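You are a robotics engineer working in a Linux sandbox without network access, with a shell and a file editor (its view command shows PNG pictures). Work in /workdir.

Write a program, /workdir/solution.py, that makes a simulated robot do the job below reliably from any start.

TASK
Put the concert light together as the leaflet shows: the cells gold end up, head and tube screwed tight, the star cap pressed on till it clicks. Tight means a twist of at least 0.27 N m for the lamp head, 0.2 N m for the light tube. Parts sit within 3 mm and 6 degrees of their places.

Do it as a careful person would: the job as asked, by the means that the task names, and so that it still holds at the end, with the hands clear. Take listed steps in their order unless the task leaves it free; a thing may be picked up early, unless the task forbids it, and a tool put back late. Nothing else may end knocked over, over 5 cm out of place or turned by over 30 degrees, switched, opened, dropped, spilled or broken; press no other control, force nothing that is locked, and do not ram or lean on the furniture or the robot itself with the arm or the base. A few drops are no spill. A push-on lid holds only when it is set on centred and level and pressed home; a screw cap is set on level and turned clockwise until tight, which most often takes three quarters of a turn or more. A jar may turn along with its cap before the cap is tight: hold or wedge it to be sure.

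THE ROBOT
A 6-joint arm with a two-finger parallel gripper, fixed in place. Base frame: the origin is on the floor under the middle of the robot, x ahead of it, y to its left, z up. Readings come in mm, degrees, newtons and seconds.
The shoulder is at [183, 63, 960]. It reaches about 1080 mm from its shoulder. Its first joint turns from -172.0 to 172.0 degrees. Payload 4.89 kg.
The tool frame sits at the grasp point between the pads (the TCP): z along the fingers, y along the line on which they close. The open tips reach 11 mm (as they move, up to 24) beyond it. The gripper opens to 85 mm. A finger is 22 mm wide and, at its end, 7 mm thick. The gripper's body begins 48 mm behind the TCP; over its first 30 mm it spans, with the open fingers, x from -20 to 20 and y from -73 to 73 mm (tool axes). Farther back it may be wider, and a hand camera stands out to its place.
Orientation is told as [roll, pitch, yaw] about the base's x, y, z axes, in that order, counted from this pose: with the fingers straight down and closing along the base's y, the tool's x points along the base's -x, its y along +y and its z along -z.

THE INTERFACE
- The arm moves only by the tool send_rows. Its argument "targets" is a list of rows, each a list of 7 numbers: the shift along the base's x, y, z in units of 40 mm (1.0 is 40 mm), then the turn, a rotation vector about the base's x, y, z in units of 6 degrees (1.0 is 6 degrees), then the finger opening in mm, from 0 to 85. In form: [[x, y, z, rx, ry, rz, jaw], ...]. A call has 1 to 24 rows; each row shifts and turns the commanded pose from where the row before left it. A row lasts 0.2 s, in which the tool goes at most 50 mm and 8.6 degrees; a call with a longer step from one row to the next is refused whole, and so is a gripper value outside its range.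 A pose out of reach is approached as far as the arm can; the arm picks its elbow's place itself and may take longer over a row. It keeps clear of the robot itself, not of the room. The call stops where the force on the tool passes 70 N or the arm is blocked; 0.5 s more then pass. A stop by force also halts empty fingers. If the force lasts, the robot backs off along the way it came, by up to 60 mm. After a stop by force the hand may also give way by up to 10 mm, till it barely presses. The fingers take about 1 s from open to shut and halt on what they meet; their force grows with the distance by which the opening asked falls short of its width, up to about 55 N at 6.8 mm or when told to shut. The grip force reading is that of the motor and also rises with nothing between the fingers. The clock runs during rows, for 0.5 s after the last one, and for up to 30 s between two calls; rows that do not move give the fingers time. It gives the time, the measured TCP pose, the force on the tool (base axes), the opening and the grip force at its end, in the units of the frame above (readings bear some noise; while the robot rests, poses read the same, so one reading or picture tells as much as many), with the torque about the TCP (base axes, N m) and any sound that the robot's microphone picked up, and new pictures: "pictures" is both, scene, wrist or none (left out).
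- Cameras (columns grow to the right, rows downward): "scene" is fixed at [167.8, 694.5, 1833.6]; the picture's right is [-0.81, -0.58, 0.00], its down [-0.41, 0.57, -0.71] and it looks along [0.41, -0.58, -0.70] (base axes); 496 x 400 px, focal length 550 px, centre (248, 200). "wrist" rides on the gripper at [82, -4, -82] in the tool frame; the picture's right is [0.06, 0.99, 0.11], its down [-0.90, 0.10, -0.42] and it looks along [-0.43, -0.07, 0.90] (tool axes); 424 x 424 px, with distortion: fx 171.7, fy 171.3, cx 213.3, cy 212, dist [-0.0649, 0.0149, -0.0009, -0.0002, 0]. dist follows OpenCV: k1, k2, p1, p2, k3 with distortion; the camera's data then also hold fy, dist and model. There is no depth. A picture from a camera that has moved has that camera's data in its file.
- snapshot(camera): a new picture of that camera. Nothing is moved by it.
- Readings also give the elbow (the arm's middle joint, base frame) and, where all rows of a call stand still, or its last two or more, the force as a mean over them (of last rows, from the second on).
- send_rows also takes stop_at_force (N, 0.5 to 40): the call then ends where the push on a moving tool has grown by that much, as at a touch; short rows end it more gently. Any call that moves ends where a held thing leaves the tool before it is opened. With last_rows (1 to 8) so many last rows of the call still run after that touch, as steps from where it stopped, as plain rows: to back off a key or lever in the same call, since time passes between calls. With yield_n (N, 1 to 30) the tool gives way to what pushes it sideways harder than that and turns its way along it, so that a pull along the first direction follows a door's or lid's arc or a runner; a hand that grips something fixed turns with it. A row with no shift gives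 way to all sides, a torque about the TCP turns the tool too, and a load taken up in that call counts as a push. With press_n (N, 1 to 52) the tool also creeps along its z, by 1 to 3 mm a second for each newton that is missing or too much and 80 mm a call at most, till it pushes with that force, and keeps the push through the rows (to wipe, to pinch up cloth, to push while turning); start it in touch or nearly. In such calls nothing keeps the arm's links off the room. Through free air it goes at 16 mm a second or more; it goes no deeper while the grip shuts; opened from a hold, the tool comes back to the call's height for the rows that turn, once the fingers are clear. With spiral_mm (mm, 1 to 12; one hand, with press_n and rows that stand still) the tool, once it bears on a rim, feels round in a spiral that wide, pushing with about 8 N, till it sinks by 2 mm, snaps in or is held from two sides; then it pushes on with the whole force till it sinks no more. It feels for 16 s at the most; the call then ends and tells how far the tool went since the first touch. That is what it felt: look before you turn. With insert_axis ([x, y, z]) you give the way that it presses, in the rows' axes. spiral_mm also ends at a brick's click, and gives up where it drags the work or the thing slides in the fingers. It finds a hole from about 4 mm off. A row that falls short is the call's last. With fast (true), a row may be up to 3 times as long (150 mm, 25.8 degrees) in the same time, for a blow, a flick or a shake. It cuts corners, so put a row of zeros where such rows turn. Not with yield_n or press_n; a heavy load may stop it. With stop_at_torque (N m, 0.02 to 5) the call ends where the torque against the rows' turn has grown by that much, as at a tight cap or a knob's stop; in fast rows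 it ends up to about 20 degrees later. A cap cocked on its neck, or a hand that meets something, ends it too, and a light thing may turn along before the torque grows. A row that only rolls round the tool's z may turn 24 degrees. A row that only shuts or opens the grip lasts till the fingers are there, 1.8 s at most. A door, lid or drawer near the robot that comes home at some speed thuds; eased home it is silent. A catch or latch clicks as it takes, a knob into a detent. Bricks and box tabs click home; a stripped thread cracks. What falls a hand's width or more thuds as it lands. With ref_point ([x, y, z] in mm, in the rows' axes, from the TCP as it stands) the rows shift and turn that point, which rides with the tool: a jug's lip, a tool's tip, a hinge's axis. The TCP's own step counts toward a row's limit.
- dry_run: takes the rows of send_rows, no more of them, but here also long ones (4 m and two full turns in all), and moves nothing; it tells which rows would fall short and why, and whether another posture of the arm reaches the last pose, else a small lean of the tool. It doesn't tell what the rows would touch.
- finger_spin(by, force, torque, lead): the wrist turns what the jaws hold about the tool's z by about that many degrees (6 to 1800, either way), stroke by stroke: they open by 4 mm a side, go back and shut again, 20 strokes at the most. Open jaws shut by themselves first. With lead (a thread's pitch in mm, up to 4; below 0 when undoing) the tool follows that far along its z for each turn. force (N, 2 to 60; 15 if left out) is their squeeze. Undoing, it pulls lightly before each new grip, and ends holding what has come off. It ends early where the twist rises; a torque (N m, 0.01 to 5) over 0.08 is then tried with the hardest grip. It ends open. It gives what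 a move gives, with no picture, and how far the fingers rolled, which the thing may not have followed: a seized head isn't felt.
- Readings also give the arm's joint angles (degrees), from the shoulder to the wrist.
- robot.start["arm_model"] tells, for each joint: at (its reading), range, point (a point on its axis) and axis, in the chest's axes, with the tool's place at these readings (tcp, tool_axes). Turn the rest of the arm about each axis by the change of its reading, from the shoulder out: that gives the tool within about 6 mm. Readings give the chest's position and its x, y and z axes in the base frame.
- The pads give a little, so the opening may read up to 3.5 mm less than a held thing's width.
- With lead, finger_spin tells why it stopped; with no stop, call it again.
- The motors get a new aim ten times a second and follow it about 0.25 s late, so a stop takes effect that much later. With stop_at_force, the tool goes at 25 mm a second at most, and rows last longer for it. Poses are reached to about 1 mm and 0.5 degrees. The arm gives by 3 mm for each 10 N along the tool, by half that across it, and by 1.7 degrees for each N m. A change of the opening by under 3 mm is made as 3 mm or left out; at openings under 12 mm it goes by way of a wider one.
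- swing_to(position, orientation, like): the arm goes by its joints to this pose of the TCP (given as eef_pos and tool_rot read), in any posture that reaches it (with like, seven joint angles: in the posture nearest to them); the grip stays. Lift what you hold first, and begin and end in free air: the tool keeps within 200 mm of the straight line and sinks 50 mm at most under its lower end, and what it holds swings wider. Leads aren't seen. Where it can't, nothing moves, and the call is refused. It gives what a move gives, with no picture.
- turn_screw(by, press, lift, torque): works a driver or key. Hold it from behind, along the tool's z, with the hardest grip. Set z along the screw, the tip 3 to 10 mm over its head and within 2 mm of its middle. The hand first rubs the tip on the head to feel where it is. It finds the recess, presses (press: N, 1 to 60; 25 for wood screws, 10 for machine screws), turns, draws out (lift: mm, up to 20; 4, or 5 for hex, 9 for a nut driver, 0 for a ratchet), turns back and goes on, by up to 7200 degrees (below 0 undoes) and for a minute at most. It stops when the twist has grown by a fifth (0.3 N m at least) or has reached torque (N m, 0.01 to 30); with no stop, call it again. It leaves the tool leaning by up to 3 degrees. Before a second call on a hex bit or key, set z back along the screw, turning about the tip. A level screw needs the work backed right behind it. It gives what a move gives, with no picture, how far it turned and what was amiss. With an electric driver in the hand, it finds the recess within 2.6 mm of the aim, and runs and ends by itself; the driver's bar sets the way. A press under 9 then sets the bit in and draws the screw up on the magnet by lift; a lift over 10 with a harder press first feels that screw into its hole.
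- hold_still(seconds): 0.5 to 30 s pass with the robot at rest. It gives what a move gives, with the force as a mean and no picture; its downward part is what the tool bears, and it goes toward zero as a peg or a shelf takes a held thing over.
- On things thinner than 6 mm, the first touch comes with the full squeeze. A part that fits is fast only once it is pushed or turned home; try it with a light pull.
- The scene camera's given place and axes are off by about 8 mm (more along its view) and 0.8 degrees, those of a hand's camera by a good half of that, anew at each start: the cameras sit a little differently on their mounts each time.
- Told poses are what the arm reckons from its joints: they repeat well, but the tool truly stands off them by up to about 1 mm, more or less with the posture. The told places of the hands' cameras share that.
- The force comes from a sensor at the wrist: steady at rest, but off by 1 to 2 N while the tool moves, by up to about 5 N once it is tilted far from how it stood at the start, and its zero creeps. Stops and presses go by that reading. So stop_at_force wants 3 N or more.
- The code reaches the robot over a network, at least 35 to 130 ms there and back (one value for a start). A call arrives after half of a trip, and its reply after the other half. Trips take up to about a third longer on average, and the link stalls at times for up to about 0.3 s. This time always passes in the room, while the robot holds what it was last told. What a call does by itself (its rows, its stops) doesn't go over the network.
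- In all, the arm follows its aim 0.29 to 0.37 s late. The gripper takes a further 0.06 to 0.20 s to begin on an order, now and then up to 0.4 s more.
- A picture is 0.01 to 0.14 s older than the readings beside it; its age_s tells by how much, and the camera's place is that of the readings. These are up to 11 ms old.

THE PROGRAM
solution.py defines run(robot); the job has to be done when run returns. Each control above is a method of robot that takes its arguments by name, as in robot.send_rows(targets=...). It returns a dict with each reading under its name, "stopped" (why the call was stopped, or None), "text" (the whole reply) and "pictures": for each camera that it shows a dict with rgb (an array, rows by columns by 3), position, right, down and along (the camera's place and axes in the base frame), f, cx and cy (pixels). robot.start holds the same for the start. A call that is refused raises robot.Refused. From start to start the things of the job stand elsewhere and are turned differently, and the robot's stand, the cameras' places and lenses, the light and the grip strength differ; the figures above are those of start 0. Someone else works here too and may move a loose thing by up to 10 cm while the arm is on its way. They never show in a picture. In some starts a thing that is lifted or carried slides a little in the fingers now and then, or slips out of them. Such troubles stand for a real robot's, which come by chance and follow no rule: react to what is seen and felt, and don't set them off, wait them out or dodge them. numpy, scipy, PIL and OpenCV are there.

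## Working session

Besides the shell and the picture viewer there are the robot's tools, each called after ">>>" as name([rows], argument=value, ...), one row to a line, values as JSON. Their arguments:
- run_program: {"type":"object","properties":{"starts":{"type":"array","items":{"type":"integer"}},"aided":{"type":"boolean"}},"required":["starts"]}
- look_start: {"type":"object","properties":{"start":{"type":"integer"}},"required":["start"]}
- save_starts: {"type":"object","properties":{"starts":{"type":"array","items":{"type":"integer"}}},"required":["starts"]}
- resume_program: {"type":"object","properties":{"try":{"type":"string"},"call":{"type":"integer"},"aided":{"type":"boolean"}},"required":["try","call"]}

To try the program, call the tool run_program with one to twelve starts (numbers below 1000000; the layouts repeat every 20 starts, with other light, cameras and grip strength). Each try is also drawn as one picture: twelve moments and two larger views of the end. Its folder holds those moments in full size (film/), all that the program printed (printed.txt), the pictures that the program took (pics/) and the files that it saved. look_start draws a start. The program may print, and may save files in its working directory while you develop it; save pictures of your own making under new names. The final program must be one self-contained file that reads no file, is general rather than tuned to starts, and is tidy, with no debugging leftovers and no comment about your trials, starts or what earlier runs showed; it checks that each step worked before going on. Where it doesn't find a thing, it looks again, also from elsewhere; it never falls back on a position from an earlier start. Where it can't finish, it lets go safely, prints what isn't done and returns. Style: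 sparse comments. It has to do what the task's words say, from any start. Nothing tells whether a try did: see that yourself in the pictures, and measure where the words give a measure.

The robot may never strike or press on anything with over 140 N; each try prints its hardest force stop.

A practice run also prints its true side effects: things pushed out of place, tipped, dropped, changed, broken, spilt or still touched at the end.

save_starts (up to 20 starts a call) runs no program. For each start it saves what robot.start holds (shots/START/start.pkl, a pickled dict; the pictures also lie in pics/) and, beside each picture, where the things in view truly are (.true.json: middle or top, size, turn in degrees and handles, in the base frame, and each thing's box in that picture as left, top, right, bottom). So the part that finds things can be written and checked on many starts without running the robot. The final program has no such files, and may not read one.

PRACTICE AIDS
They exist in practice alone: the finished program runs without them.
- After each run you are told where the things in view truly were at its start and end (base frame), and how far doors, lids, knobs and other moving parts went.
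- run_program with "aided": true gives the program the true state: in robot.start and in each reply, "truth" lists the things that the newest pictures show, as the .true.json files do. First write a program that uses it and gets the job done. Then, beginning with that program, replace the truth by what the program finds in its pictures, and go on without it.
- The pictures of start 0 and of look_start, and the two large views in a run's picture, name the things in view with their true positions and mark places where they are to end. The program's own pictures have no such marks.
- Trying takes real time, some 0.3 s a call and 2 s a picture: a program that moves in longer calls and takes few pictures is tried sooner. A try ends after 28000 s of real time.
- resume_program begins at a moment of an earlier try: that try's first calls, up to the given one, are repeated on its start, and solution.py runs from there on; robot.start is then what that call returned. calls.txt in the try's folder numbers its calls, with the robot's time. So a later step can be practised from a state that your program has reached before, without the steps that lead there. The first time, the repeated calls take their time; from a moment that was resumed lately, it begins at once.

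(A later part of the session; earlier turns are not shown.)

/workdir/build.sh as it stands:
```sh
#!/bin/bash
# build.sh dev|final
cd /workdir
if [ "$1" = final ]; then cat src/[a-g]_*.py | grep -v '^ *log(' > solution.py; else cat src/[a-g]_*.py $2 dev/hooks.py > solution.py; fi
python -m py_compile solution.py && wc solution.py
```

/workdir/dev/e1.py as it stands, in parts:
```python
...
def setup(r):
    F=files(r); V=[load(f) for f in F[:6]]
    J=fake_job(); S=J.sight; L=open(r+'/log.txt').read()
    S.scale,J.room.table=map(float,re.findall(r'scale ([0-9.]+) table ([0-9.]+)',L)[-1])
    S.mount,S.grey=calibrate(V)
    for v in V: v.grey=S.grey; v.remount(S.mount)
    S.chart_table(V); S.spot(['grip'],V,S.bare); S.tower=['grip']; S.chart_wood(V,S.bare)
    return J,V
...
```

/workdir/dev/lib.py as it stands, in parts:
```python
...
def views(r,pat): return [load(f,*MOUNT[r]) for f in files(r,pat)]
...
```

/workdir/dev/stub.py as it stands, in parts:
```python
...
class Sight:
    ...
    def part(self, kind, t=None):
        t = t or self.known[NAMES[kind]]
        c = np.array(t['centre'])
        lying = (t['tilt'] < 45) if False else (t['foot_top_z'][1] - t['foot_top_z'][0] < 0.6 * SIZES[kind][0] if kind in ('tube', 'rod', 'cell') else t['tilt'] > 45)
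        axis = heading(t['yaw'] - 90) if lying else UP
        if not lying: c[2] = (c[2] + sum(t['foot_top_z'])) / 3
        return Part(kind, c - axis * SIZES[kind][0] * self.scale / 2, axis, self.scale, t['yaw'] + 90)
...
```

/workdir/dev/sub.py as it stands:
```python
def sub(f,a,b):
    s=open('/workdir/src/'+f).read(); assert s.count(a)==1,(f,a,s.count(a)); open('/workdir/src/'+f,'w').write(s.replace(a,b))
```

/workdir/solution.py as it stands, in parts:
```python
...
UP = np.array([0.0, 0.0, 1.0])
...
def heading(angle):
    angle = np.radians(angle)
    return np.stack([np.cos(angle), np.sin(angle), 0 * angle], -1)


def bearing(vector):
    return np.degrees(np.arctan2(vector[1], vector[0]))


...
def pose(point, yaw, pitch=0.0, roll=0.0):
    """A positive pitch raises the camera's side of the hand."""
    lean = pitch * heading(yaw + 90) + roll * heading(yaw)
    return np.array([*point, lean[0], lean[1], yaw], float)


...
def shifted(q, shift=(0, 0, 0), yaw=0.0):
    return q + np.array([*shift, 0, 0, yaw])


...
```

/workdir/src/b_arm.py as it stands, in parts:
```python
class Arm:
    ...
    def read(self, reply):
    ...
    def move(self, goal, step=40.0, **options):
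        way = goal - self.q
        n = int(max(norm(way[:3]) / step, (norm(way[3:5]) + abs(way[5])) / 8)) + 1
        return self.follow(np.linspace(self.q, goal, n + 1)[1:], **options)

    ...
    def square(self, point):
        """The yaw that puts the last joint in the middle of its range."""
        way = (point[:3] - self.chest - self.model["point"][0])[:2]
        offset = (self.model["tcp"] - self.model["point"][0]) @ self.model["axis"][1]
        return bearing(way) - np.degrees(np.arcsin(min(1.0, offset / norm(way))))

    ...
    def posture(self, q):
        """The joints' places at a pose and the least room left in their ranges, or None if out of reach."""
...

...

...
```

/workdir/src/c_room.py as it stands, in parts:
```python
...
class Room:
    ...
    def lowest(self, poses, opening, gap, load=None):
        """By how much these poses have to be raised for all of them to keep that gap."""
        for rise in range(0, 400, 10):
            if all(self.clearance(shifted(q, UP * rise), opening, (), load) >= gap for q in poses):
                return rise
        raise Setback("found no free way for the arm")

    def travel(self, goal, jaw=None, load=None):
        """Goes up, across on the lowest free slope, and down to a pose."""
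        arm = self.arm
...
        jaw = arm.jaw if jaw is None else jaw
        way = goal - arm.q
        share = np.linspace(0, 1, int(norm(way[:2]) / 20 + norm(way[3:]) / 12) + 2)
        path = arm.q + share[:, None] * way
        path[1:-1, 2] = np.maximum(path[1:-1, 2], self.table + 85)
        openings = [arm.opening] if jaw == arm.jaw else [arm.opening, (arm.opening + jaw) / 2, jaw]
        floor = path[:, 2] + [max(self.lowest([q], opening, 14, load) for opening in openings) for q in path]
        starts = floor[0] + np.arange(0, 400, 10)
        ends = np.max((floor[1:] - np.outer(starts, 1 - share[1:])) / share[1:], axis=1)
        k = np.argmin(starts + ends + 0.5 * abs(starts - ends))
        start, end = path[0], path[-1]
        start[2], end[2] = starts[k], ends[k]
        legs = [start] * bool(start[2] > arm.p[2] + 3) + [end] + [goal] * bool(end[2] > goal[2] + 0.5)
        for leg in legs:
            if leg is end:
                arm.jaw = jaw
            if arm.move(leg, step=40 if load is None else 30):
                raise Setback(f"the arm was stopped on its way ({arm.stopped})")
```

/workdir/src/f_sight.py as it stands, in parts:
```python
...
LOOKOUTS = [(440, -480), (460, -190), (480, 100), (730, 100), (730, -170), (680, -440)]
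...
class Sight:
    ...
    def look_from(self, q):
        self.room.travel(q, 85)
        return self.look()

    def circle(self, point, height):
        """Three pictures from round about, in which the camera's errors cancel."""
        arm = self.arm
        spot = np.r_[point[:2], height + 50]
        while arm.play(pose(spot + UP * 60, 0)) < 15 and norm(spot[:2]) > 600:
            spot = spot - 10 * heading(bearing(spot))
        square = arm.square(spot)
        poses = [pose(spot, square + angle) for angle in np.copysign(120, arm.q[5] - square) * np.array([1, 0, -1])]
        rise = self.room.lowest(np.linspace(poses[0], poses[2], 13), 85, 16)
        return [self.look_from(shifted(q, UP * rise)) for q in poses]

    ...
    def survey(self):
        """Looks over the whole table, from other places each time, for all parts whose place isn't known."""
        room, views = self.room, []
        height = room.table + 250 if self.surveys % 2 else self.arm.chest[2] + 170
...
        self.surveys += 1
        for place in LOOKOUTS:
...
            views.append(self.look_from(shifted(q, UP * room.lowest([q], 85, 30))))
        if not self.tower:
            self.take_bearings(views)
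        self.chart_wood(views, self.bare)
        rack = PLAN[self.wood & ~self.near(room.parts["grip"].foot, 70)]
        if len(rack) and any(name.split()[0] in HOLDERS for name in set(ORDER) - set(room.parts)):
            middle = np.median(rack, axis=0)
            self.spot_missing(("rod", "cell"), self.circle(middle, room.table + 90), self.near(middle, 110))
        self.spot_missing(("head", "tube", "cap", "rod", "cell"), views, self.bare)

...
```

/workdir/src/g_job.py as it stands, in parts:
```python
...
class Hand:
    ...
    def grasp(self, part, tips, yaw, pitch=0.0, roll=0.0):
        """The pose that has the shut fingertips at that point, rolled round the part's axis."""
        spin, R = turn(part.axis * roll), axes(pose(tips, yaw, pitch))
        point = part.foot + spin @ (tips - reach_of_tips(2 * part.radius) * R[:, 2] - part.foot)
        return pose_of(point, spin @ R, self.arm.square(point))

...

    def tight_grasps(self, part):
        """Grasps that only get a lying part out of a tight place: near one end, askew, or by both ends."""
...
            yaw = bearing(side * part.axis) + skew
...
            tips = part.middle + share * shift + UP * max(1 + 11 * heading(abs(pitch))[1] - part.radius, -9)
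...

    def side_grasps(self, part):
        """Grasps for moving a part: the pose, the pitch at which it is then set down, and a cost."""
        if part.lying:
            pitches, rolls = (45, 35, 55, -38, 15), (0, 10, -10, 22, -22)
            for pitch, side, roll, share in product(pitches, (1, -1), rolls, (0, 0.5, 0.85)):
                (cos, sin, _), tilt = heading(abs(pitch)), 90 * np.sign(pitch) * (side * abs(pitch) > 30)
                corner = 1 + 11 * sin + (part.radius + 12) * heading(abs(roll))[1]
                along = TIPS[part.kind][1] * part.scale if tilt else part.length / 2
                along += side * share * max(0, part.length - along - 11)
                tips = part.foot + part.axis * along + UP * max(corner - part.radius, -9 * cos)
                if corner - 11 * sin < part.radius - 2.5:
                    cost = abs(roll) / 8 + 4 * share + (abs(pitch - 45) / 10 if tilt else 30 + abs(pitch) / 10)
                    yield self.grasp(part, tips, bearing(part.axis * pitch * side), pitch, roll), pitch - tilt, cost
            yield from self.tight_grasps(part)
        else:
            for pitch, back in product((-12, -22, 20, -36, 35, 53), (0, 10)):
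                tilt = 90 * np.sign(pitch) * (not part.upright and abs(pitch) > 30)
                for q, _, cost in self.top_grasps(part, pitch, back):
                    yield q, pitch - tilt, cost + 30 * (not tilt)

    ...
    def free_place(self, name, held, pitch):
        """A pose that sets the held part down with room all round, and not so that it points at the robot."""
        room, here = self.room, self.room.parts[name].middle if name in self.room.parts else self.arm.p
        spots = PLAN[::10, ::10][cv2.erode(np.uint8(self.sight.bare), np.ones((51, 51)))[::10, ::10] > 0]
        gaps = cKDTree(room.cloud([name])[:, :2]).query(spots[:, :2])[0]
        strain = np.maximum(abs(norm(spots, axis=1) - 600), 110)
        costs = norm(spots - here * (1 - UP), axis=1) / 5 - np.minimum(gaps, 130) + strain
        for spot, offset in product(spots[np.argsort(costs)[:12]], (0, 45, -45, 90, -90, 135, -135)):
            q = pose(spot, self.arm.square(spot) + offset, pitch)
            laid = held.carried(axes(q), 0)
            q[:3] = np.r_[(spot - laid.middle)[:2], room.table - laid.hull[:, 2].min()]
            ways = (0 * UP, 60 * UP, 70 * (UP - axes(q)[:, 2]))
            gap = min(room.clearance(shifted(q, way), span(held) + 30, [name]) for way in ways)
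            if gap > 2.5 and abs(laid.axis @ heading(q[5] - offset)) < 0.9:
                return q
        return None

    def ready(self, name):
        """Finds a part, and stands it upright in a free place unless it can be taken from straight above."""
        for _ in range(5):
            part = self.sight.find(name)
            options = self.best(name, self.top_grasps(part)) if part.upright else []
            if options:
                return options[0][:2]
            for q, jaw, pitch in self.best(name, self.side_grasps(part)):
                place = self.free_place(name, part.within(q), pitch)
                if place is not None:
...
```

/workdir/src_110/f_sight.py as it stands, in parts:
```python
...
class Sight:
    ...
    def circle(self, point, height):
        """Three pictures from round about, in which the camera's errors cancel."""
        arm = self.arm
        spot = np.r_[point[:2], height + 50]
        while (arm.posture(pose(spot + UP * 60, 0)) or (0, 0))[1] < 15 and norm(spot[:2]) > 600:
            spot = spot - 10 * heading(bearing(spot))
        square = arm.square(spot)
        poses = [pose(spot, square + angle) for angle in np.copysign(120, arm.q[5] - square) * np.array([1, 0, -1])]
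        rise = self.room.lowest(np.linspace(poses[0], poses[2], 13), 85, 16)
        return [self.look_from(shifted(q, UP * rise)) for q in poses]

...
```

```bash
cd /workdir && python - <<'E'
exec(open('dev/sub.py').read())
if 'def play' not in open('src/b_arm.py').read():
    sub('b_arm.py','''        return None
''','''        return None

    def play(self, q):
        return (self.posture(q) or (None, 0))[1]

    def unbend(self):
        """Comes back a little if it stands at the edge of its range."""
        if self.play(self.q) < 4:
            easy = pose(600 * heading(bearing(self.p)) + UP * (self.p[2] + 100), self.square(self.p))
            self.move(self.q + 0.05 * (easy - self.q), stop_at_force=6)
''')
    sub('c_room.py','''        jaw = arm.jaw if jaw is None else jaw
''','''        arm.unbend()
        jaw = arm.jaw if jaw is None else jaw
''')
    sub('f_sight.py','(arm.posture(pose(spot + UP * 60, 0)) or (0, 0))[1] < 15','arm.play(pose(spot + UP * 60, 0)) < 15')
    sub('f_sight.py','''        for place in LOOKOUTS:
            q = pose(np.r_[place, height] + 50 * bool(self.surveys) * heading(100.0 * self.surveys), 0)
            views.append(self.look_from(shifted(q, UP * room.lowest([q], 85, 30))))
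        self.surveys += 1
''','''        aside = 50 * bool(self.surveys) * heading(100.0 * self.surveys)
        self.surveys += 1
        for place in LOOKOUTS:
            q = pose(np.r_[place, height] + aside, 0)
            views.append(self.look_from(shifted(q, UP * room.lowest([q], 85, 30))))
''')
    s=open('src/g_job.py').read()
    i=s.index('    def tight_grasps('); j=s.index('    def side_grasps(')
    s=s[:i]+'''    def tight_grasps(self, part):
        """Grasps that only get a lying part out of a tight place: near one end, askew, or by both ends."""
        ways = list(product((0, 30, -30), (12, 3, -8))) + [(90, 4), (90, -4)] * int(part.length < 60)
        for (skew, pitch), side, share in product(ways, (1, -1), (0, 0.6, -0.6, 1, -1)):
            yaw = bearing(side * part.axis) + skew
            shift = 8.5 * heading(yaw) if skew == 90 else max(0, part.length / 2 - part.radius) * part.axis
            tips = part.middle + share * shift + UP * max(1 + 11 * heading(abs(pitch))[1] - part.radius, -9)
            yield self.grasp(part, tips, yaw, pitch), pitch, 32 + abs(skew) / 10 + 8 * share ** 2 + abs(pitch) / 5

'''+s[j:]
    open('src/g_job.py','w').write(s)
E
./build.sh final && python dev/lint.py | head -2; cp final_106.py solution.py; OMP_NUM_THREADS=1 python dev/e14.py | grep side | cut -c1-150; OMP_NUM_THREADS=1 python dev/e15.py; OMP_NUM_THREADS=1 python - <<'E'
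exec(open('dev/e1.py').read())
J,V=setup('runs/113_start351'); room,arm=J.room,J.arm
for n in range(40):
    h=room.table+250 if n%2 else 1130
    for pl in LOOKOUTS:
        q=pose(np.r_[pl,h]+50*bool(n)*heading(100.*n),0)
        try: room.lowest([q],85,30)
        except Setback: print(n,pl,q,arm.play(q))
E
grep -c survey runs/113_start351/moves.txt; tail -n 14 runs/113_start351/moves.txt | cut -c1-120
```

```text
 1315  8008 64555 solution.py
never called run
longest [118, 118, 119, 119, 119] over 120: 0
  side 7 [(array([ 583.66, -187.14,  762.59,   -2.96,    0.5 ,   80.44]), np.float64(40.8195818258362), 3)]
  side 0 []
  side 117 [(array([ 599.04, -119.15,  765.95,   -6.  ,   -5.29,  -48.61]), np.float64(40.63816630108443), -8)]
  side 2 [(array([670.7 , -18.18, 763.16,  -0.14,   4.  ,   2.02]), np.float64(61.538), 4)]
free 0.959 against a side 0.875 block 0.85 rack 0.9
194
1357 mount.ready.find.survey.travel.move.follow 1996.1 [768.5, 68.5, 1129.3] [-0.1, 0.1, 0.0] F [-0.5, -0.3, 0.9] T [0.0
1358 mount.ready.find.survey 1997.0 [768.3, 68.4, 1129.4] [-0.1, 0.0, 0.0] F [-0.4, 0.2, 1.1] T [0.01, -0.07, -0.01] o 8
1360 mount.ready.find.survey.travel.move.follow 1999.5 [768.2, -202.5, 1130.8] [-0.1, 0.1, 0.0] F [-0.6, 0.2, 0.0] T [0.
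1361 mount.ready.find.survey 2000.4 [768.2, -202.1, 1130.9] [-0.1, 0.0, 0.0] F [-0.4, 0.1, 0.1] T [0.04, -0.07, -0.01] o
1363 mount.ready.find.survey.travel.move.follow 2002.9 [718.1, -472.0, 1130.4] [-0.1, 0.0, 0.0] F [-0.4, 0.0, 0.9] T [0.
1364 mount.ready.find.survey 2003.8 [718.3, -471.8, 1130.2] [-0.1, 0.1, 0.0] F [-0.4, -0.2, 0.8] T [0.08, -0.08, -0.01] 
1366 withdraw.grip 2005.5 [718.3, -471.8, 1130.3] [-0.1, 0.0, 0.0] F [-0.5, -0.1, 0.7] T [0.06, -0.08, 0.0] o 85.2 
1367 withdraw.lift 2006.8 [717.1, -471.1, 1144.8] [-0.2, -0.1, 0.0] F [-0.6, -0.1, 0.6] T [0.05, -0.1, 0.0] o 85.2 ['out
1368 withdraw.grip 2008.1 [716.8, -470.9, 1145.6] [-0.2, -0.1, 0.0] F [-0.5, -0.4, 0.6] T [0.1, -0.09, -0.01] o 85.2 
1369 withdraw.lift 2009.2 [715.5, -470.0, 1152.3] [-0.7, -0.3, 0.0] F [-1.3, -0.5, -0.2] T [0.1, -0.21, 0.0] o 85.2 ['ou
1370 withdraw.grip 2010.4 [715.5, -470.1, 1152.3] [-0.7, -0.3, 0.0] F [-1.0, -0.5, -0.2] T [0.1, -0.17, 0.0] o 85.2 
1371 withdraw.lift 2011.4 [714.7, -469.2, 1156.4] [-0.5, -0.8, 0.0] F [-0.1, 0.1, 0.6] T [0.03, -0.03, -0.01] o 85.2 ['o
1372 withdraw.grip 2012.6 [714.7, -469.2, 1156.3] [-0.5, -0.8, 0.0] F [-0.3, -0.2, 0.5] T [0.08, -0.06, 0.0] o 85.2 
1373 withdraw.lift 2013.5 [713.4, -468.7, 1159.4] [-0.5, -0.8, 0.0] F [-0.1, -0.1, 0.4] T [0.08, -0.03, 0.0] o 85.2 ['ou
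```

```bash
cd /workdir && sed -i 's/height = room.table + 250 if self.surveys % 2 else/height = room.table + 250 if self.tower and self.surveys % 2 else/' src/f_sight.py && grep -n "self.surveys % 2" src/f_sight.py && ./build.sh dev dev/x_slip3.py
```

```text
217:        height = room.table + 250 if self.tower and self.surveys % 2 else self.arm.chest[2] + 170
 1431  8786 71403 solution.py
```

>>> run_program(starts=[359,241,244,245,257,268], aided=true)

```text
start 359: the program ran to its end; ended at 423 s after 253 calls; force stops 0; side effects: none; picture: runs/114_start359/film.png
truly, at the start (base frame, mm): slim cell middle [539.0, 61.0, 774.0], turned -44.0 degrees; slim cell middle [540.0, 23.0, 774.0], turned -106.0 degrees; slim cell middle [541.0, -16.0, 774.0], turned 79.0 degrees; glitter rod middle [541.0, -57.0, 799.0], turned 57.0 degrees; lamp head middle [655.0, -300.0, 770.0], turned 172.0 degrees; light tube middle [699.0, -185.0, 765.0], turned -7.0 degrees; star cap middle [496.0, -334.0, 758.0], turned 37.0 degrees; cell holder middle [540.0, 3.0, 760.0], turned -89.0 degrees; light grip middle [620.0, -174.0, 796.0], turned -92.0 degrees; leaflet middle [888.0, -30.0, 886.0], turned -105.0 degrees
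truly, at the end (base frame, mm): slim cell middle [539.0, 61.0, 774.0], turned -44.0 degrees; slim cell middle [540.0, 23.0, 774.0], turned -106.0 degrees; slim cell middle [632.0, -133.0, 758.0], turned -88.0 degrees; glitter rod middle [541.0, -57.0, 799.0], turned 57.0 degrees; lamp head middle [655.0, -300.0, 770.0], turned 172.0 degrees; light tube middle [691.0, 120.0, 801.0], turned 99.0 degrees; star cap middle [496.0, -334.0, 758.0], turned 37.0 degrees; light grip middle [620.0, -174.0, 796.0], turned -92.0 degrees; cell holder middle [540.0, 3.0, 760.0], turned -89.0 degrees; leaflet middle [888.0, -30.0, 886.0], turned -105.0 degrees
Setback: there is no room to grasp the cell 1.
Setback: there is no room to grasp the cell 1.
Setback: there is no room to grasp the cell 1.
Setback: there is no room to grasp the cell 1.
Setback: there is no room to grasp the cell 1.
Setback: there is no room to grasp the cell 1.
Setback: there is no room to grasp the cell 1.
Not done: cell 1, cell 2, cell 3, head, rod, tube, cap

start 241: the program ran to its end; ended at 1617 s after 1049 calls; force stops 0; side effects: none; picture: runs/114_start241/film.png
truly, at the start (base frame, mm): slim cell middle [597.0, -21.0, 763.0], turned -106.0 degrees; slim cell middle [587.0, -59.0, 763.0], turned 20.0 degrees; slim cell middle [577.0, -98.0, 763.0], turned -147.0 degrees; glitter rod middle [566.0, -138.0, 788.0], turned 76.0 degrees; lamp head middle [624.0, -408.0, 759.0], turned 118.0 degrees; light tube middle [524.0, -487.0, 753.0], turned 123.0 degrees; star cap middle [397.0, -414.0, 746.0], turned -70.0 degrees; light grip middle [540.0, -240.0, 786.0], turned -99.0 degrees; cell holder middle [582.0, -79.0, 748.0], turned -105.0 degrees; leaflet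 middle [819.0, -303.0, 861.0], turned -94.0 degrees
truly, at the end (base frame, mm): glitter rod middle [540.0, -240.0, 899.0], turned 66.0 degrees; lamp head middle [540.0, -240.0, 840.0], turned 8.0 degrees; light tube middle [540.0, -240.0, 906.0], turned -99.0 degrees; star cap middle [540.0, -240.0, 963.0], turned -46.0 degrees; light grip middle [540.0, -240.0, 786.0], turned 116.0 degrees; cell holder middle [582.0, -78.0, 748.0], turned -105.0 degrees; leaflet middle [819.0, -303.0, 861.0], turned -94.0 degrees
Setback: the fingers missed the cell 1.
The head is tight at 0.60 N m.
The tube is tight at 0.52 N m.
The concert light is put together.

start 244: the program ran to its end; ended at 1423 s after 940 calls; force stops 0; side effects: wr cell1 was dropped, not set down; picture: runs/114_start244/film.png
truly, at the start (base frame, mm): slim cell middle [601.0, 156.0, 768.0], turned -63.0 degrees; slim cell middle [593.0, 116.0, 768.0], turned 158.0 degrees; slim cell middle [584.0, 76.0, 768.0], turned -148.0 degrees; glitter rod middle [575.0, 33.0, 794.0], turned -150.0 degrees; lamp head middle [499.0, -201.0, 764.0], turned -130.0 degrees; light tube middle [372.0, -464.0, 758.0], turned 155.0 degrees; star cap middle [420.0, -197.0, 750.0], turned -168.0 degrees; light grip middle [578.0, -163.0, 791.0], turned -100.0 degrees; cell holder middle [588.0, 96.0, 752.0], turned -102.0 degrees; leaflet middle [887.0, -157.0, 879.0], turned -109.0 degrees
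truly, at the end (base frame, mm): glitter rod middle [578.0, -163.0, 910.0], turned 26.0 degrees; lamp head middle [578.0, -163.0, 848.0], turned -109.0 degrees; light tube middle [578.0, -163.0, 917.0], turned -114.0 degrees; star cap middle [578.0, -163.0, 976.0], turned -151.0 degrees; light grip middle [578.0, -163.0, 791.0], turned -60.0 degrees; leaflet middle [887.0, -157.0, 879.0], turned -109.0 degrees; cell holder middle [588.0, 96.0, 752.0], turned -102.0 degrees
Setback: the arm was stopped on its way (stopped in row 2: the held thing left the tool; the commanded pose is now the measured one).
Setback: the tube could not be lifted (None).
Setback: the cell 1 could not be lifted (stopped in row 5: the held thing left the tool; the commanded pose is now the measured one).
The head is tight at 0.60 N m.
The tube is tight at 0.46 N m.
The concert light is put together.

start 245: the program ran to its end; ended at 1197 s after 825 calls; force stops 0; side effects: none; picture: runs/114_start245/film.png
truly, at the start (base frame, mm): slim cell middle [592.0, 61.0, 761.0], turned 116.0 degrees; slim cell middle [611.0, 25.0, 761.0], turned -117.0 degrees; slim cell middle [630.0, -11.0, 761.0], turned -1.0 degrees; glitter rod middle [651.0, -48.0, 787.0], turned 10.0 degrees; lamp head middle [842.0, -44.0, 757.0], turned 9.0 degrees; light tube middle [695.0, -272.0, 751.0], turned 116.0 degrees; star cap middle [878.0, -304.0, 744.0], turned 40.0 degrees
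truly, at the end (base frame, mm): glitter rod middle [732.0, -137.0, 900.0], turned -64.0 degrees; lamp head middle [732.0, -137.0, 840.0], turned -43.0 degrees; light tube middle [732.0, -137.0, 907.0], turned -98.0 degrees; star cap middle [732.0, -137.0, 965.0], turned 47.0 degrees; light grip middle [732.0, -137.0, 784.0], turned 26.0 degrees; cell holder middle [621.0, 7.0, 746.0], turned -62.0 degrees; leaflet middle [1054.0, -70.0, 857.0], turned -83.0 degrees
The head is tight at 0.51 N m.
The tube is tight at 0.42 N m.
The concert light is put together.

start 257: the program ran to its end; ended at 1383 s after 911 calls; force stops 0; side effects: none; picture: runs/114_start257/film.png
truly, at the start (base frame, mm): slim cell middle [670.0, 285.0, 773.0], turned -38.0 degrees; slim cell middle [674.0, 245.0, 773.0], turned 8.0 degrees; slim cell middle [677.0, 205.0, 773.0], turned -34.0 degrees; glitter rod middle [680.0, 163.0, 798.0], turned 106.0 degrees; lamp head middle [766.0, 42.0, 769.0], turned 162.0 degrees; light tube middle [586.0, -164.0, 763.0], turned 61.0 degrees; star cap middle [809.0, -178.0, 756.0], turned 78.0 degrees; light grip middle [664.0, 11.0, 796.0], turned -80.0 degrees; cell holder middle [675.0, 225.0, 758.0], turned -85.0 degrees
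truly, at the end (base frame, mm): glitter rod middle [664.0, 11.0, 910.0], turned -84.0 degrees; lamp head middle [664.0, 11.0, 851.0], turned 26.0 degrees; light tube middle [664.0, 11.0, 917.0], turned -65.0 degrees; star cap middle [664.0, 11.0, 974.0], turned 74.0 degrees; light grip middle [664.0, 11.0, 796.0], turned 176.0 degrees; leaflet middle [924.0, 81.0, 880.0], turned -88.0 degrees; cell holder middle [675.0, 225.0, 758.0], turned -85.0 degrees
The head is tight at 0.57 N m.
The tube is tight at 0.43 N m.
The concert light is put together.

start 268: the program ran to its end; ended at 1497 s after 994 calls; force stops 0; side effects: none; picture: runs/114_start268/film.png
truly, at the start (base frame, mm): slim cell middle [515.0, 36.0, 765.0], turned -77.0 degrees; slim cell middle [546.0, 12.0, 765.0], turned 159.0 degrees; slim cell middle [576.0, -13.0, 765.0], turned -50.0 degrees; glitter rod middle [608.0, -39.0, 790.0], turned -71.0 degrees; lamp head middle [720.0, -170.0, 761.0], turned -162.0 degrees; light tube middle [690.0, -388.0, 755.0], turned -82.0 degrees; star cap middle [521.0, -202.0, 748.0], turned -28.0 degrees; cell holder middle [561.0, -1.0, 750.0], turned -39.0 degrees
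truly, at the end (base frame, mm): glitter rod middle [613.0, -212.0, 900.0], turned 14.0 degrees; lamp head middle [613.0, -212.0, 842.0], turned 54.0 degrees; light tube middle [614.0, -212.0, 907.0], turned 105.0 degrees; star cap middle [614.0, -212.0, 963.0], turned -19.0 degrees; light grip middle [613.0, -212.0, 788.0], turned 18.0 degrees; leaflet middle [911.0, -146.0, 865.0], turned -105.0 degrees; cell holder middle [561.0, -1.0, 750.0], turned -39.0 degrees
Setback: the arm was stopped on its way (stopped in row 6: the held thing left the tool; the commanded pose is now the measured one).
The head is tight at 0.60 N m.
The tube is tight at 0.43 N m.
Setback: the arm was stopped on its way (stopped in row 6: the held thing left the tool; the commanded pose is now the measured one).
The concert light is put together.
```

```bash
cd /workdir && ls && ls src && cat build.sh && grep -n "could not be lifted" -r src | head; ls runs | tail -8
```

```text
__pycache__
build.sh
dev
final_100.py
final_106.py
mk.sh
pics
runs
shots
solution.py
src
src_052
src_090
src_091
src_095
src_099
src_106
src_110
start0
a_head.py
b_arm.py
c_room.py
d_part.py
e_view.py
f_sight.py
g_job.py
#!/bin/bash
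# build.sh dev|final
cd /workdir
if [ "$1" = final ]; then cat src/[a-g]_*.py | grep -v '^ *log(' > solution.py; else cat src/[a-g]_*.py $2 dev/hooks.py > solution.py; fi
python -m py_compile solution.py && wc solution.py
src/g_job.py:139:            raise Setback(f"the {name} could not be lifted ({arm.stopped})")
113_start358
113_start359
114_start241
114_start244
114_start245
114_start257
114_start268
114_start359
```

```bash
cd /workdir && cat runs/114_start244/printed.txt | head -40; echo; head -150 runs/114_start244/log.txt | cut -c1-200
```

```text
Setback: the arm was stopped on its way (stopped in row 2: the held thing left the tool; the commanded pose is now the measured one).
Setback: the tube could not be lifted (None).
Setback: the cell 1 could not be lifted (stopped in row 5: the held thing left the tool; the commanded pose is now the measured one).
The head is tight at 0.60 N m.
The tube is tight at 0.46 N m.
The concert light is put together.

[21] touch [ 636. -522.  748.] 741.1
[22]    spot ['grip'] [(np.float64(1.38), array([ 578.7, -163.3,  790.1]), array([0., 0., 1.]))]
[25] touch [ 578.68 -163.31  835.1 ] 838.5
[26] grip 
[26]    spot ['grip'] [(np.float64(1.36), array([ 578.6, -163.4,  791.9]), array([0., 0., 1.]))]
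[26] grip 
[26] bearings [-3.77 -1.94  1.94  0.49  0.44  0.01] scale 1.036 table 741.1
[35]    spot ['rod'] [(np.float64(1.34), array([574.9,  32.8, 794.5]), array([0., 0., 1.])), (np.float64(1.05), array([574.8,  32.9, 813.1]), array([0., 0., 1.]))]
[35]    spot ['cell 1', 'cell 2', 'cell 3'] [(np.float64(1.24), array([601.6, 155.6, 767.5]), array([0., 0., 1.])), (np.float64(1.18), array([592.9, 115.7, 767.5]), array([0., 0., 1.])), (np.float64(1
[35]    spot ['head'] [(np.float64(1.2), array([ 499.1, -201.3,  763.9]), array([0., 0., 1.])), (np.float64(0.71), array([ 499. , -201.4,  752.8]), array([ 0.,  0., -1.]))]
[35]    spot ['tube'] [(np.float64(1.02), array([ 371.3, -464.9,  758.5]), array([0.43, 0.91, 0.  ])), (np.float64(0.81), array([ 371.4, -465. ,  758.5]), array([-0.43, -0.91,  0.  ]))]
[35]    spot ['cap'] [(np.float64(1.45), array([ 420.3, -197.8,  750.2]), array([0., 0., 1.])), (np.float64(1.09), array([ 420.4, -197.9,  754.2]), array([ 0.,  0., -1.]))]
[44]    spot ['tube'] [(np.float64(1.38), array([ 372.2, -464.7,  758.5]), array([0.43, 0.9 , 0.  ])), (np.float64(1.14), array([ 372.2, -464.8,  758.5]), array([-0.43, -0.9 ,  0.  ]))]
[44] found tube err [ 0.2 -0.7  0.5] tilt 90
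[44] rearrange tube [ 384.17 -439.32  767.82  -40.71   19.18   64.77] 54.81531914893617 -45 [ 416.39 -501.42  825.16  -41.48  -17.46  -67.18]
[49]    still [-0.53  0.06 -0.53] 0.52 [0.75]
[52]    still [-0.5  -0.05 -0.5 ] 0.6 [0.71]
[53]    gripped tube 34.6 of 34.8 [52.6   0.2  65.75] [-0.71 -0.   -0.71]
[57] SETBACK the arm was stopped on its way (stopped in row 2: the held thing left the tool; the commanded pose is now the measured one)
[86]    spot ['tube'] [(np.float64(0.74), array([ 431.2, -535.2,  758.5]), array([ 0.82, -0.57,  0.  ])), (np.float64(0.64), array([ 430.3, -534.6,  758.5]), array([-0.82,  0.57,  0.  ]))]
[96]    spot ['tube'] [(np.float64(1.38), array([ 457.9, -553.7,  758.5]), array([ 0.82, -0.57,  0.  ])), (np.float64(1.16), array([ 457.8, -553.6,  758.5]), array([-0.82,  0.57,  0.  ]))]
[107]    spot ['tube'] [(np.float64(1.38), array([ 458. , -553.7,  758.5]), array([ 0.82, -0.57,  0.  ])), (np.float64(1.2), array([ 458. , -553.7,  758.5]), array([-0.82,  0.57,  0.  ]))]
[107] found tube err [-0.  -0.7  0.5] tilt 90
[107] rearrange tube [ 481.1  -569.66  767.82   25.56   37.04  -34.61] 54.81531914893617 -45 [ 446.18 -531.51  825.16  -41.03  -18.47  -65.77]
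[112]    still [-0.7   0.12 -0.7 ] 0.51 [0.77]
[118]    still [-0.04  0.06 -0.04] 0.52 [0.76]
[119]    gripped tube 34.6 of 34.8 [52.65  0.73 66.01] [-0.71 -0.01 -0.71]
[122] SLIP tube [ 481.  -570.2  847.7]
[122] SETBACK the arm was stopped on its way (forced)
[153]    spot ['tube'] [(np.float64(1.39), array([ 460. , -557.1,  758.5]), array([ 0.81, -0.59,  0.  ])), (np.float64(1.2), array([ 460. , -557. ,  758.5]), array([-0.81,  0.59,  0.  ]))]
[153] found tube err [-0.  -0.1  0.5] tilt 90
[153] rearrange tube [ 495.84 -583.18  767.82   26.5    36.37  -36.07] 54.81531914893616 -45 [ 446.18 -531.51  841.42  -41.03  -18.47  -65.77]
[158]    still [0.14 0.21 0.14] 0.52 [0.78]
[161]    still [0.18 0.14 0.18] 0.52 [0.76]
[162]    gripped tube 34.6 of 34.8 [64.3   0.01 77.97] [-0.71 -0.   -0.71]
[163] SETBACK the tube could not be lifted (None)
[195]    spot ['tube'] [(np.float64(1.39), array([ 459.1, -557.3,  758.5]), array([ 0.81, -0.59,  0.  ])), (np.float64(1.19), array([ 459.2, -557.3,  758.5]), array([-0.81,  0.59,  0.  ]))]
[195] found tube err [ 0.1 -0.3  0.5] tilt 90
[195] rearrange tube [ 478.06 -573.95  771.47   27.8    23.23  -33.03] 54.81531914893616 -55 [ 444.6  -528.    822.2   -50.15  -22.58  -65.77]
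[201]    still [-0.42  0.08 -0.28] 0.56 [0.74]
[207]    still [-0.81 -0.26 -0.62] 0.55 [0.76]
[208]    gripped tube 34.0 of 34.8 [58.94 -0.13 57.29] [-0.82 -0.   -0.57]
[214]    set down 0.20063289136203366 [ 0.2 -0.4  0. ] stopped in row 12: the force on the tool changed by as much as was asked; the commanded pose now lies on the row's line, as far along as the tool
[225]    spot ['tube'] [(np.float64(1.08), array([ 451. , -541.5,  797.1]), array([0., 0., 1.])), (np.float64(0.3), array([ 467.3, -570.1,  758.5]), array([-0.49,  0.87,  0.  ]))]
[225] found tube err [ 0.  -0.5  0.1] tilt 0
[234]    inspect grip [-0.4   0.43 -0.86] spin 110 0.58 0.81 err [ 0.2 -0.   0. ] tilt 0
[234] DONE prepare tube
[244]    spot ['cell 1'] [(np.float64(1.26), array([601.4, 156.2, 767.5]), array([0., 0., 1.])), (np.float64(0.44), array([602.1, 152.1, 769.1]), array([ 0.4 , -0.92,  0.  ]))]
[244] found cell 1 err [ 0.4  0.2 -0.5] tilt 0
[247]    still [ 0.24 -0.    0.  ] 0.54 [0.65]
[252]    still [ 0.41  0.06 -0.  ] 0.58 [0.65]
[253]    gripped cell 1 10.9 of 10.5 [ 0.29 -0.4  51.25] [-0.01  0.   -1.  ]
[256]     heard: thud
[257] SLIP cell 1 [ 578.  -127.   910.6]
[257] SETBACK the arm was stopped on its way (forced)
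[268]    inspect cell 1 [ 0.03  0.1  -2.72] spin 0 0.4 0.01 err [  -8.5 -231.5   57.5] tilt 0
[268]    inspect grip [ 0.1  -0.01 -1.09] spin 0 0.58 0.77 err [ 0.3 -0.1 -0.2] tilt 0
[277]    spot ['cell 1'] [(np.float64(0.52), array([ 576.5, -134.1,  799.1]), array([0., 0., 1.])), (np.float64(0.5), array([ 570.6, -123.7,  767.5]), array([0., 0., 1.]))]
[277]    spot ['cell 1'] [(np.float64(0.52), array([ 576.5, -134.1,  799.1]), array([0., 0., 1.]))]
[304]    spot ['cell 1'] [(np.float64(0.59), array([584.8,  76.1, 786.2]), array([0., 0., 1.])), (np.float64(-1.41), array([592.9, 115.7, 767.5]), array([0., 0., 1.]))]
[304]    spot ['cell 1'] [(np.float64(1.04), array([838.5,  74.6, 746.3]), array([ 0.36, -0.93,  0.  ])), (np.float64(0.77), array([838.7,  75.5, 742.1]), array([-0.39,  0.92,  0.  ]))]
[313]    spot ['cell 1'] [(np.float64(1.37), array([839.1,  74.6, 746.3]), array([ 0.37, -0.93,  0.  ])), (np.float64(0.92), array([839.2,  74.4, 746.3]), array([-0.37,  0.93,  0.  ]))]
[313] found cell 1 err [0.1 0.6 0.3] tilt 90
[313] rearrange cell 1 [828.46 101.3  764.5  -51.11 -20.32 111.68] 30.465319148936167 55 [724.54  58.35 764.42 -54.31   8.7   80.9 ]
[317]    still [ 0.13 -0.67  0.17] 0.56 [0.9]
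[321]    still [0.18 0.08 0.26] 0.51 [0.91]
[322]    gripped cell 1 10.9 of 10.5 [-11.26   0.24  16.  ] [ 0.57 -0.    0.82]
[323] SETBACK the cell 1 could not be lifted (stopped in row 5: the held thing left the tool; the commanded pose is now the measured one)
[334]    inspect cell 1 [-0.23  0.11 -2.65] spin 0 0.41 0.01 err [  -8.6 -231.6   57.6] tilt 0
[334]    inspect grip [-0.06  0.01 -0.84] spin 0 0.58 0.77 err [ 0.3 -0.2  0. ] tilt 0
[343]    spot ['cell 1'] [(np.float64(1.38), array([837.5,  77. , 746.3]), array([ 0.33, -0.95,  0.  ])), (np.float64(0.92), array([837.6,  76.8, 746.3]), array([-0.33,  0.95,  0.  ]))]
[343] found cell 1 err [0.5 1.  0.3] tilt 90
[343] rearrange cell 1 [829.68  99.59 767.27 -35.91 -12.42 -70.93] 30.465319148936175 -38 [700.59  15.95 767.19  22.28 -30.78  35.9 ]
[348]    still [ 0.35 -0.07 -0.27] 0.48 [0.78]
[352]    still [ 0.49 -0.34 -0.38] 0.51 [0.71]
[353]    gripped cell 1 10.9 of 10.5 [12.69  0.3  17.71] [-0.79 -0.    0.61]
[359]    set down -0.18733132124259555 [0.  0.1 0.5] stopped in row 11: the force on the tool changed by as much as was asked; the commanded pose now lies on the row's line, as far along as the tool g
[376]    spot ['cell 1'] [(np.float64(1.48), array([719.2,  29.9, 746.3]), array([0.81, 0.59, 0.  ])), (np.float64(0.96), array([719.2,  29.9, 746.3]), array([-0.81, -0.59,  0.  ]))]
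[376] found cell 1 err [ 0.2 -1.1  0.3] tilt 90
[376] rearrange cell 1 [739.75  44.72 766.38 -26.33  36.49  35.81] 30.465319148936167 -45 [703.24 -11.   788.69  24.69 -37.62  33.28]
[382]    still [ 0.18 -0.2   0.18] 0.53 [0.92]
[386]    still [ 0.24 -0.02  0.24] 0.49 [0.87]
[387]    gripped cell 1 10.6 of 10.5 [19.34 -0.37 47.6 ] [-0.71  0.   -0.71]
[393]    set down -0.2911142688002428 [-0.2  0.1  0.5] stopped in row 11: the force on the tool changed by as much as was asked; the commanded pose now lies on the row's line, as far along as the tool
[405]    spot ['cell 1'] [(np.float64(1.43), array([721.2,   0.5, 763.4]), array([0., 0., 1.])), (np.float64(0.51), array([718.4,   7.3, 746.3]), array([-0.37,  0.93,  0.  ]))]
[405] found cell 1 err [ 0.2 -0.5 -0.6] tilt 0
[409]    still [ 0.23  0.1  -0.  ] 0.57 [0.79]
[412]    still [0.23 0.09 0.  ] 0.6 [0.81]
[413]    gripped cell 1 10.9 of 10.5 [ 0.07 -0.33 52.  ] [ 0.  0. -1.]
[418]    in hand cell [-0.03 -0.07  1.21] 1.01 err [-0.1 -0.1 -1.7] tilt 0
[421]    in hand cell [ 0.   -0.02  1.02] 1.02 err [ 0.4 -0.3 -1.8] tilt 0
[429]    sunk cell 11.8 of 11.4 off [-0.01  0.12]
[430]    placed cell 1 
[434]    touch at 0.8
[435]    pressed to 0.8 [1.3 0.2 8.5]
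[445]    inspect cell 1 [ 0.37  0.19 -1.39] spin 0 0.54 0.64 err [-0.1 -0.5 -1.2] tilt 0
[445]    inspect grip [-0.02  0.02 -1.23] spin 0 0.53 0.75 err [ 0.2 -0.3 -0.4] tilt 0
[445] DONE mount cell 1
[455]    spot ['cell 2'] [(np.float64(1.24), array([593. , 115.8, 767.5]), array([0., 0., 1.])), (np.float64(0.44), array([597.2, 105.7, 769.1]), array([ 0.39, -0.92,  0.  ]))]
[455] found cell 2 err [ 0.  -0.2 -0.5] tilt 0
[458]    still [ 0.65  0.08 -0.  ] 0.57 [0.63]
[461]    still [0.59 0.23 0.  ] 0.48 [0.65]
[462]    gripped cell 2 10.9 of 10.5 [ 0.27 -0.28 51.06] [ 0.  0. -1.]
[467] SLIP cell 2 [ 573.8 -169.2  921.4]
[467] SETBACK the arm was stopped on its way (forced)
[478]    inspect cell 2 [ 0.26  0.1  -1.41] spin 0 0.55 0.64 err [ 0.5 -0.9 -1.1] tilt 0
[478]    inspect grip [ 0.07 -0.01 -1.08] spin 2 0.53 0.68 err [ 0.2 -0.3 -0.2] tilt 0
[482]    touch at 0.7
[483]    pressed to 0.5 [ 0.1 -0.8 12.4]
[493]    inspect cell 2 [ 0.49  0.06 -1.5 ] spin 0 0.52 0.63 err [-0.1 -0.  -1.2] tilt 0
[493]    inspect grip [ 0.15 -0.12 -1.28] spin 0 0.53 0.69 err [ 0.3 -0.4 -0.4] tilt 0
[493] DONE mount cell 2
[502]    spot ['cell 3'] [(np.float64(1.19), array([584.3,  75.3, 767.5]), array([0., 0., 1.]))]
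[502] found cell 3 err [ 0.3 -0.7 -0.5] tilt 0
[505]    hidden
[508]    hidden
[509]    gripped cell 3 10.9 of 10.5 [ 0.03 -0.47 51.25] [ 0.    0.01 -1.  ]
[515]    in hand cell [ 0.02  0.01 -0.43] 1.0 err [-0.2  0.3 -0.4] tilt 0
[520]    in hand cell [-0.05 -0.09 -0.27] 0.85 err [-0.1 -0.3 -0.3] tilt 1
[531]    sunk cell 11.1 of 11.4 off [0.38 0.09]
[532]    placed cell 3 
[536]    touch at 0.8
[537]    pressed to 0.5 [ 0.6 -0.2 11.5]
[547]    inspect cell 3 [ 0.12 -0.23 -1.39] spin 0 0.57 0.62 err [ 0.2 -0.4 -1.1] tilt 0
[547]    inspect grip [-0.02  0.01 -1.34] spin -2 0.52 0.66 err [ 0.3 -0.4 -0.5] tilt 0
[547] DONE mount cell 3
[556]    spot ['head'] [(np.float64(1.28), array([ 499.1, -201.1,  763.9]), array([0., 0., 1.])), (np.float64(0.7), array([ 499.1, -201. ,  763.9]), array([ 0.,  0., -1.]))]
[556] found head err [ 0.1 -0.1 -0.1] tilt 0
[560]    still [ 0.29 -0.22 -0.  ] 0.61 [0.68]
[564]    still [ 0.32 -0.17 -0.  ] 0.55 [0.71]
[565]    gripped head 39.3 of 39.1 [-0.17 -0.01 31.5 ] [-0.01 -0.   -1.  ]
[571]    in hand head [-0.04 -0.16 -0.46] 0.93 err [ 0.5 -0.3  0.4] tilt 0
[582]    in hand head [-0.05 -0.13 -0.84] 0.92 err [ 0.8 -0.5  0.2] tilt 0
[594]    sunk head 8.1 of 8.3 off [ 0.38 -0.24]
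[596]    placed head rel -52 low -99
[607]    stroke head 300 2.2 tw 0.01 rel 9 low -100
[619]    stroke head 300 2.4 tw 0.02 rel 69 low -101
[631]    stroke head 300 2.4 tw 0.03 rel 131 low -103
[642]    stroke head 300 2.1 tw 0.12 rel -40 low 128
[650]    wedge head 22
[662]      twist 5 0.16 lean 7.8 rel -44 low 126 1.3 -0.3
[664]      twist 5 0.13 lean 8.0 rel -47 low 125 1.4 -0.3
[666]      twist 5 0.3 lean 8.3 rel -49 low 123 1.4 -0.6
[669]      twist 5 0.31 lean 9.0 rel -49 low 121 1.5 -1.5
[672]      twist 5 0.36 lean 9.8 rel -48 low 120 1.6 -2.2
[675]      twist 5 0.34 lean 10.5 rel -48 low 119 1.7 -3.1
[677]      twist 5 0.36 lean 10.5 rel -49 low 119 1.8 -3.8
[679]      twist 5 0.32 lean 10.3 rel -49 low 118 1.9 -4.7
[681]      twist 5 0.45 lean 10.1 rel -49 low 117 2.0 -5.3
[683]      twist 5 0.43 lean 9.7 rel -49 low 115 2.0 -5.5
```

```bash
cd /workdir && sed -n 130,142p src/g_job.py && python - <<'E'
exec(open('dev/sub.py').read())
sub('g_job.py','could not be lifted ({arm.stopped})','could not be lifted ({arm.stopped or \'it left the fingers\'})')
E
sed -n 136,141p src/g_job.py; ./build.sh final; python dev/lint.py | head -2; awk 'length>120' solution.py | wc -l; grep -n "truth\|open(\|log(" solution.py | head
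```

```text
            raise Setback(f"the {name} has moved")
        arm.grip(span(part.within(q)) - 7)
        held = self.room.parts.pop(name).within(arm.q)
        axis = unit(held.axis * ([0, 1, 0] if endwise(held) else [1, 0, 1]))
        self.held = Part(part.kind, held.middle * [1, 0, 1] - axis * part.length / 2, axis, part.scale)
        log('   gripped', name, arm.opening, 'of', round(2 * part.radius, 1), held.foot, held.axis)
        if not self.holding():
            raise Setback(f"the fingers missed the {name}")
        if arm.lift(30, step=8) or not self.holding():
            raise Setback(f"the {name} could not be lifted ({arm.stopped})")

    def holding(self):
        return self.held is not None and abs(self.arm.opening - span(self.held)) < 4
        if not self.holding():
            raise Setback(f"the fingers missed the {name}")
        if arm.lift(30, step=8) or not self.holding():
            raise Setback(f"the {name} could not be lifted ({arm.stopped or 'it left the fingers'})")

    def holding(self):
 1315  8015 64595 solution.py
never called run
longest [118, 118, 119, 119, 119] over 120: 0
0
478:        red, green, blue = np.moveaxis(np.log((self.smooth + 2) / self.grey), -1, 0)
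479:        tone = np.stack([red - blue, green - (red + blue) / 2, np.log(self.smooth.mean(2) + 2)], -1)
500:    slope = cv2.GaussianBlur(np.hypot(*np.gradient(np.log(view.smooth.mean(2) + 20))), (0, 0), 1.0)
```

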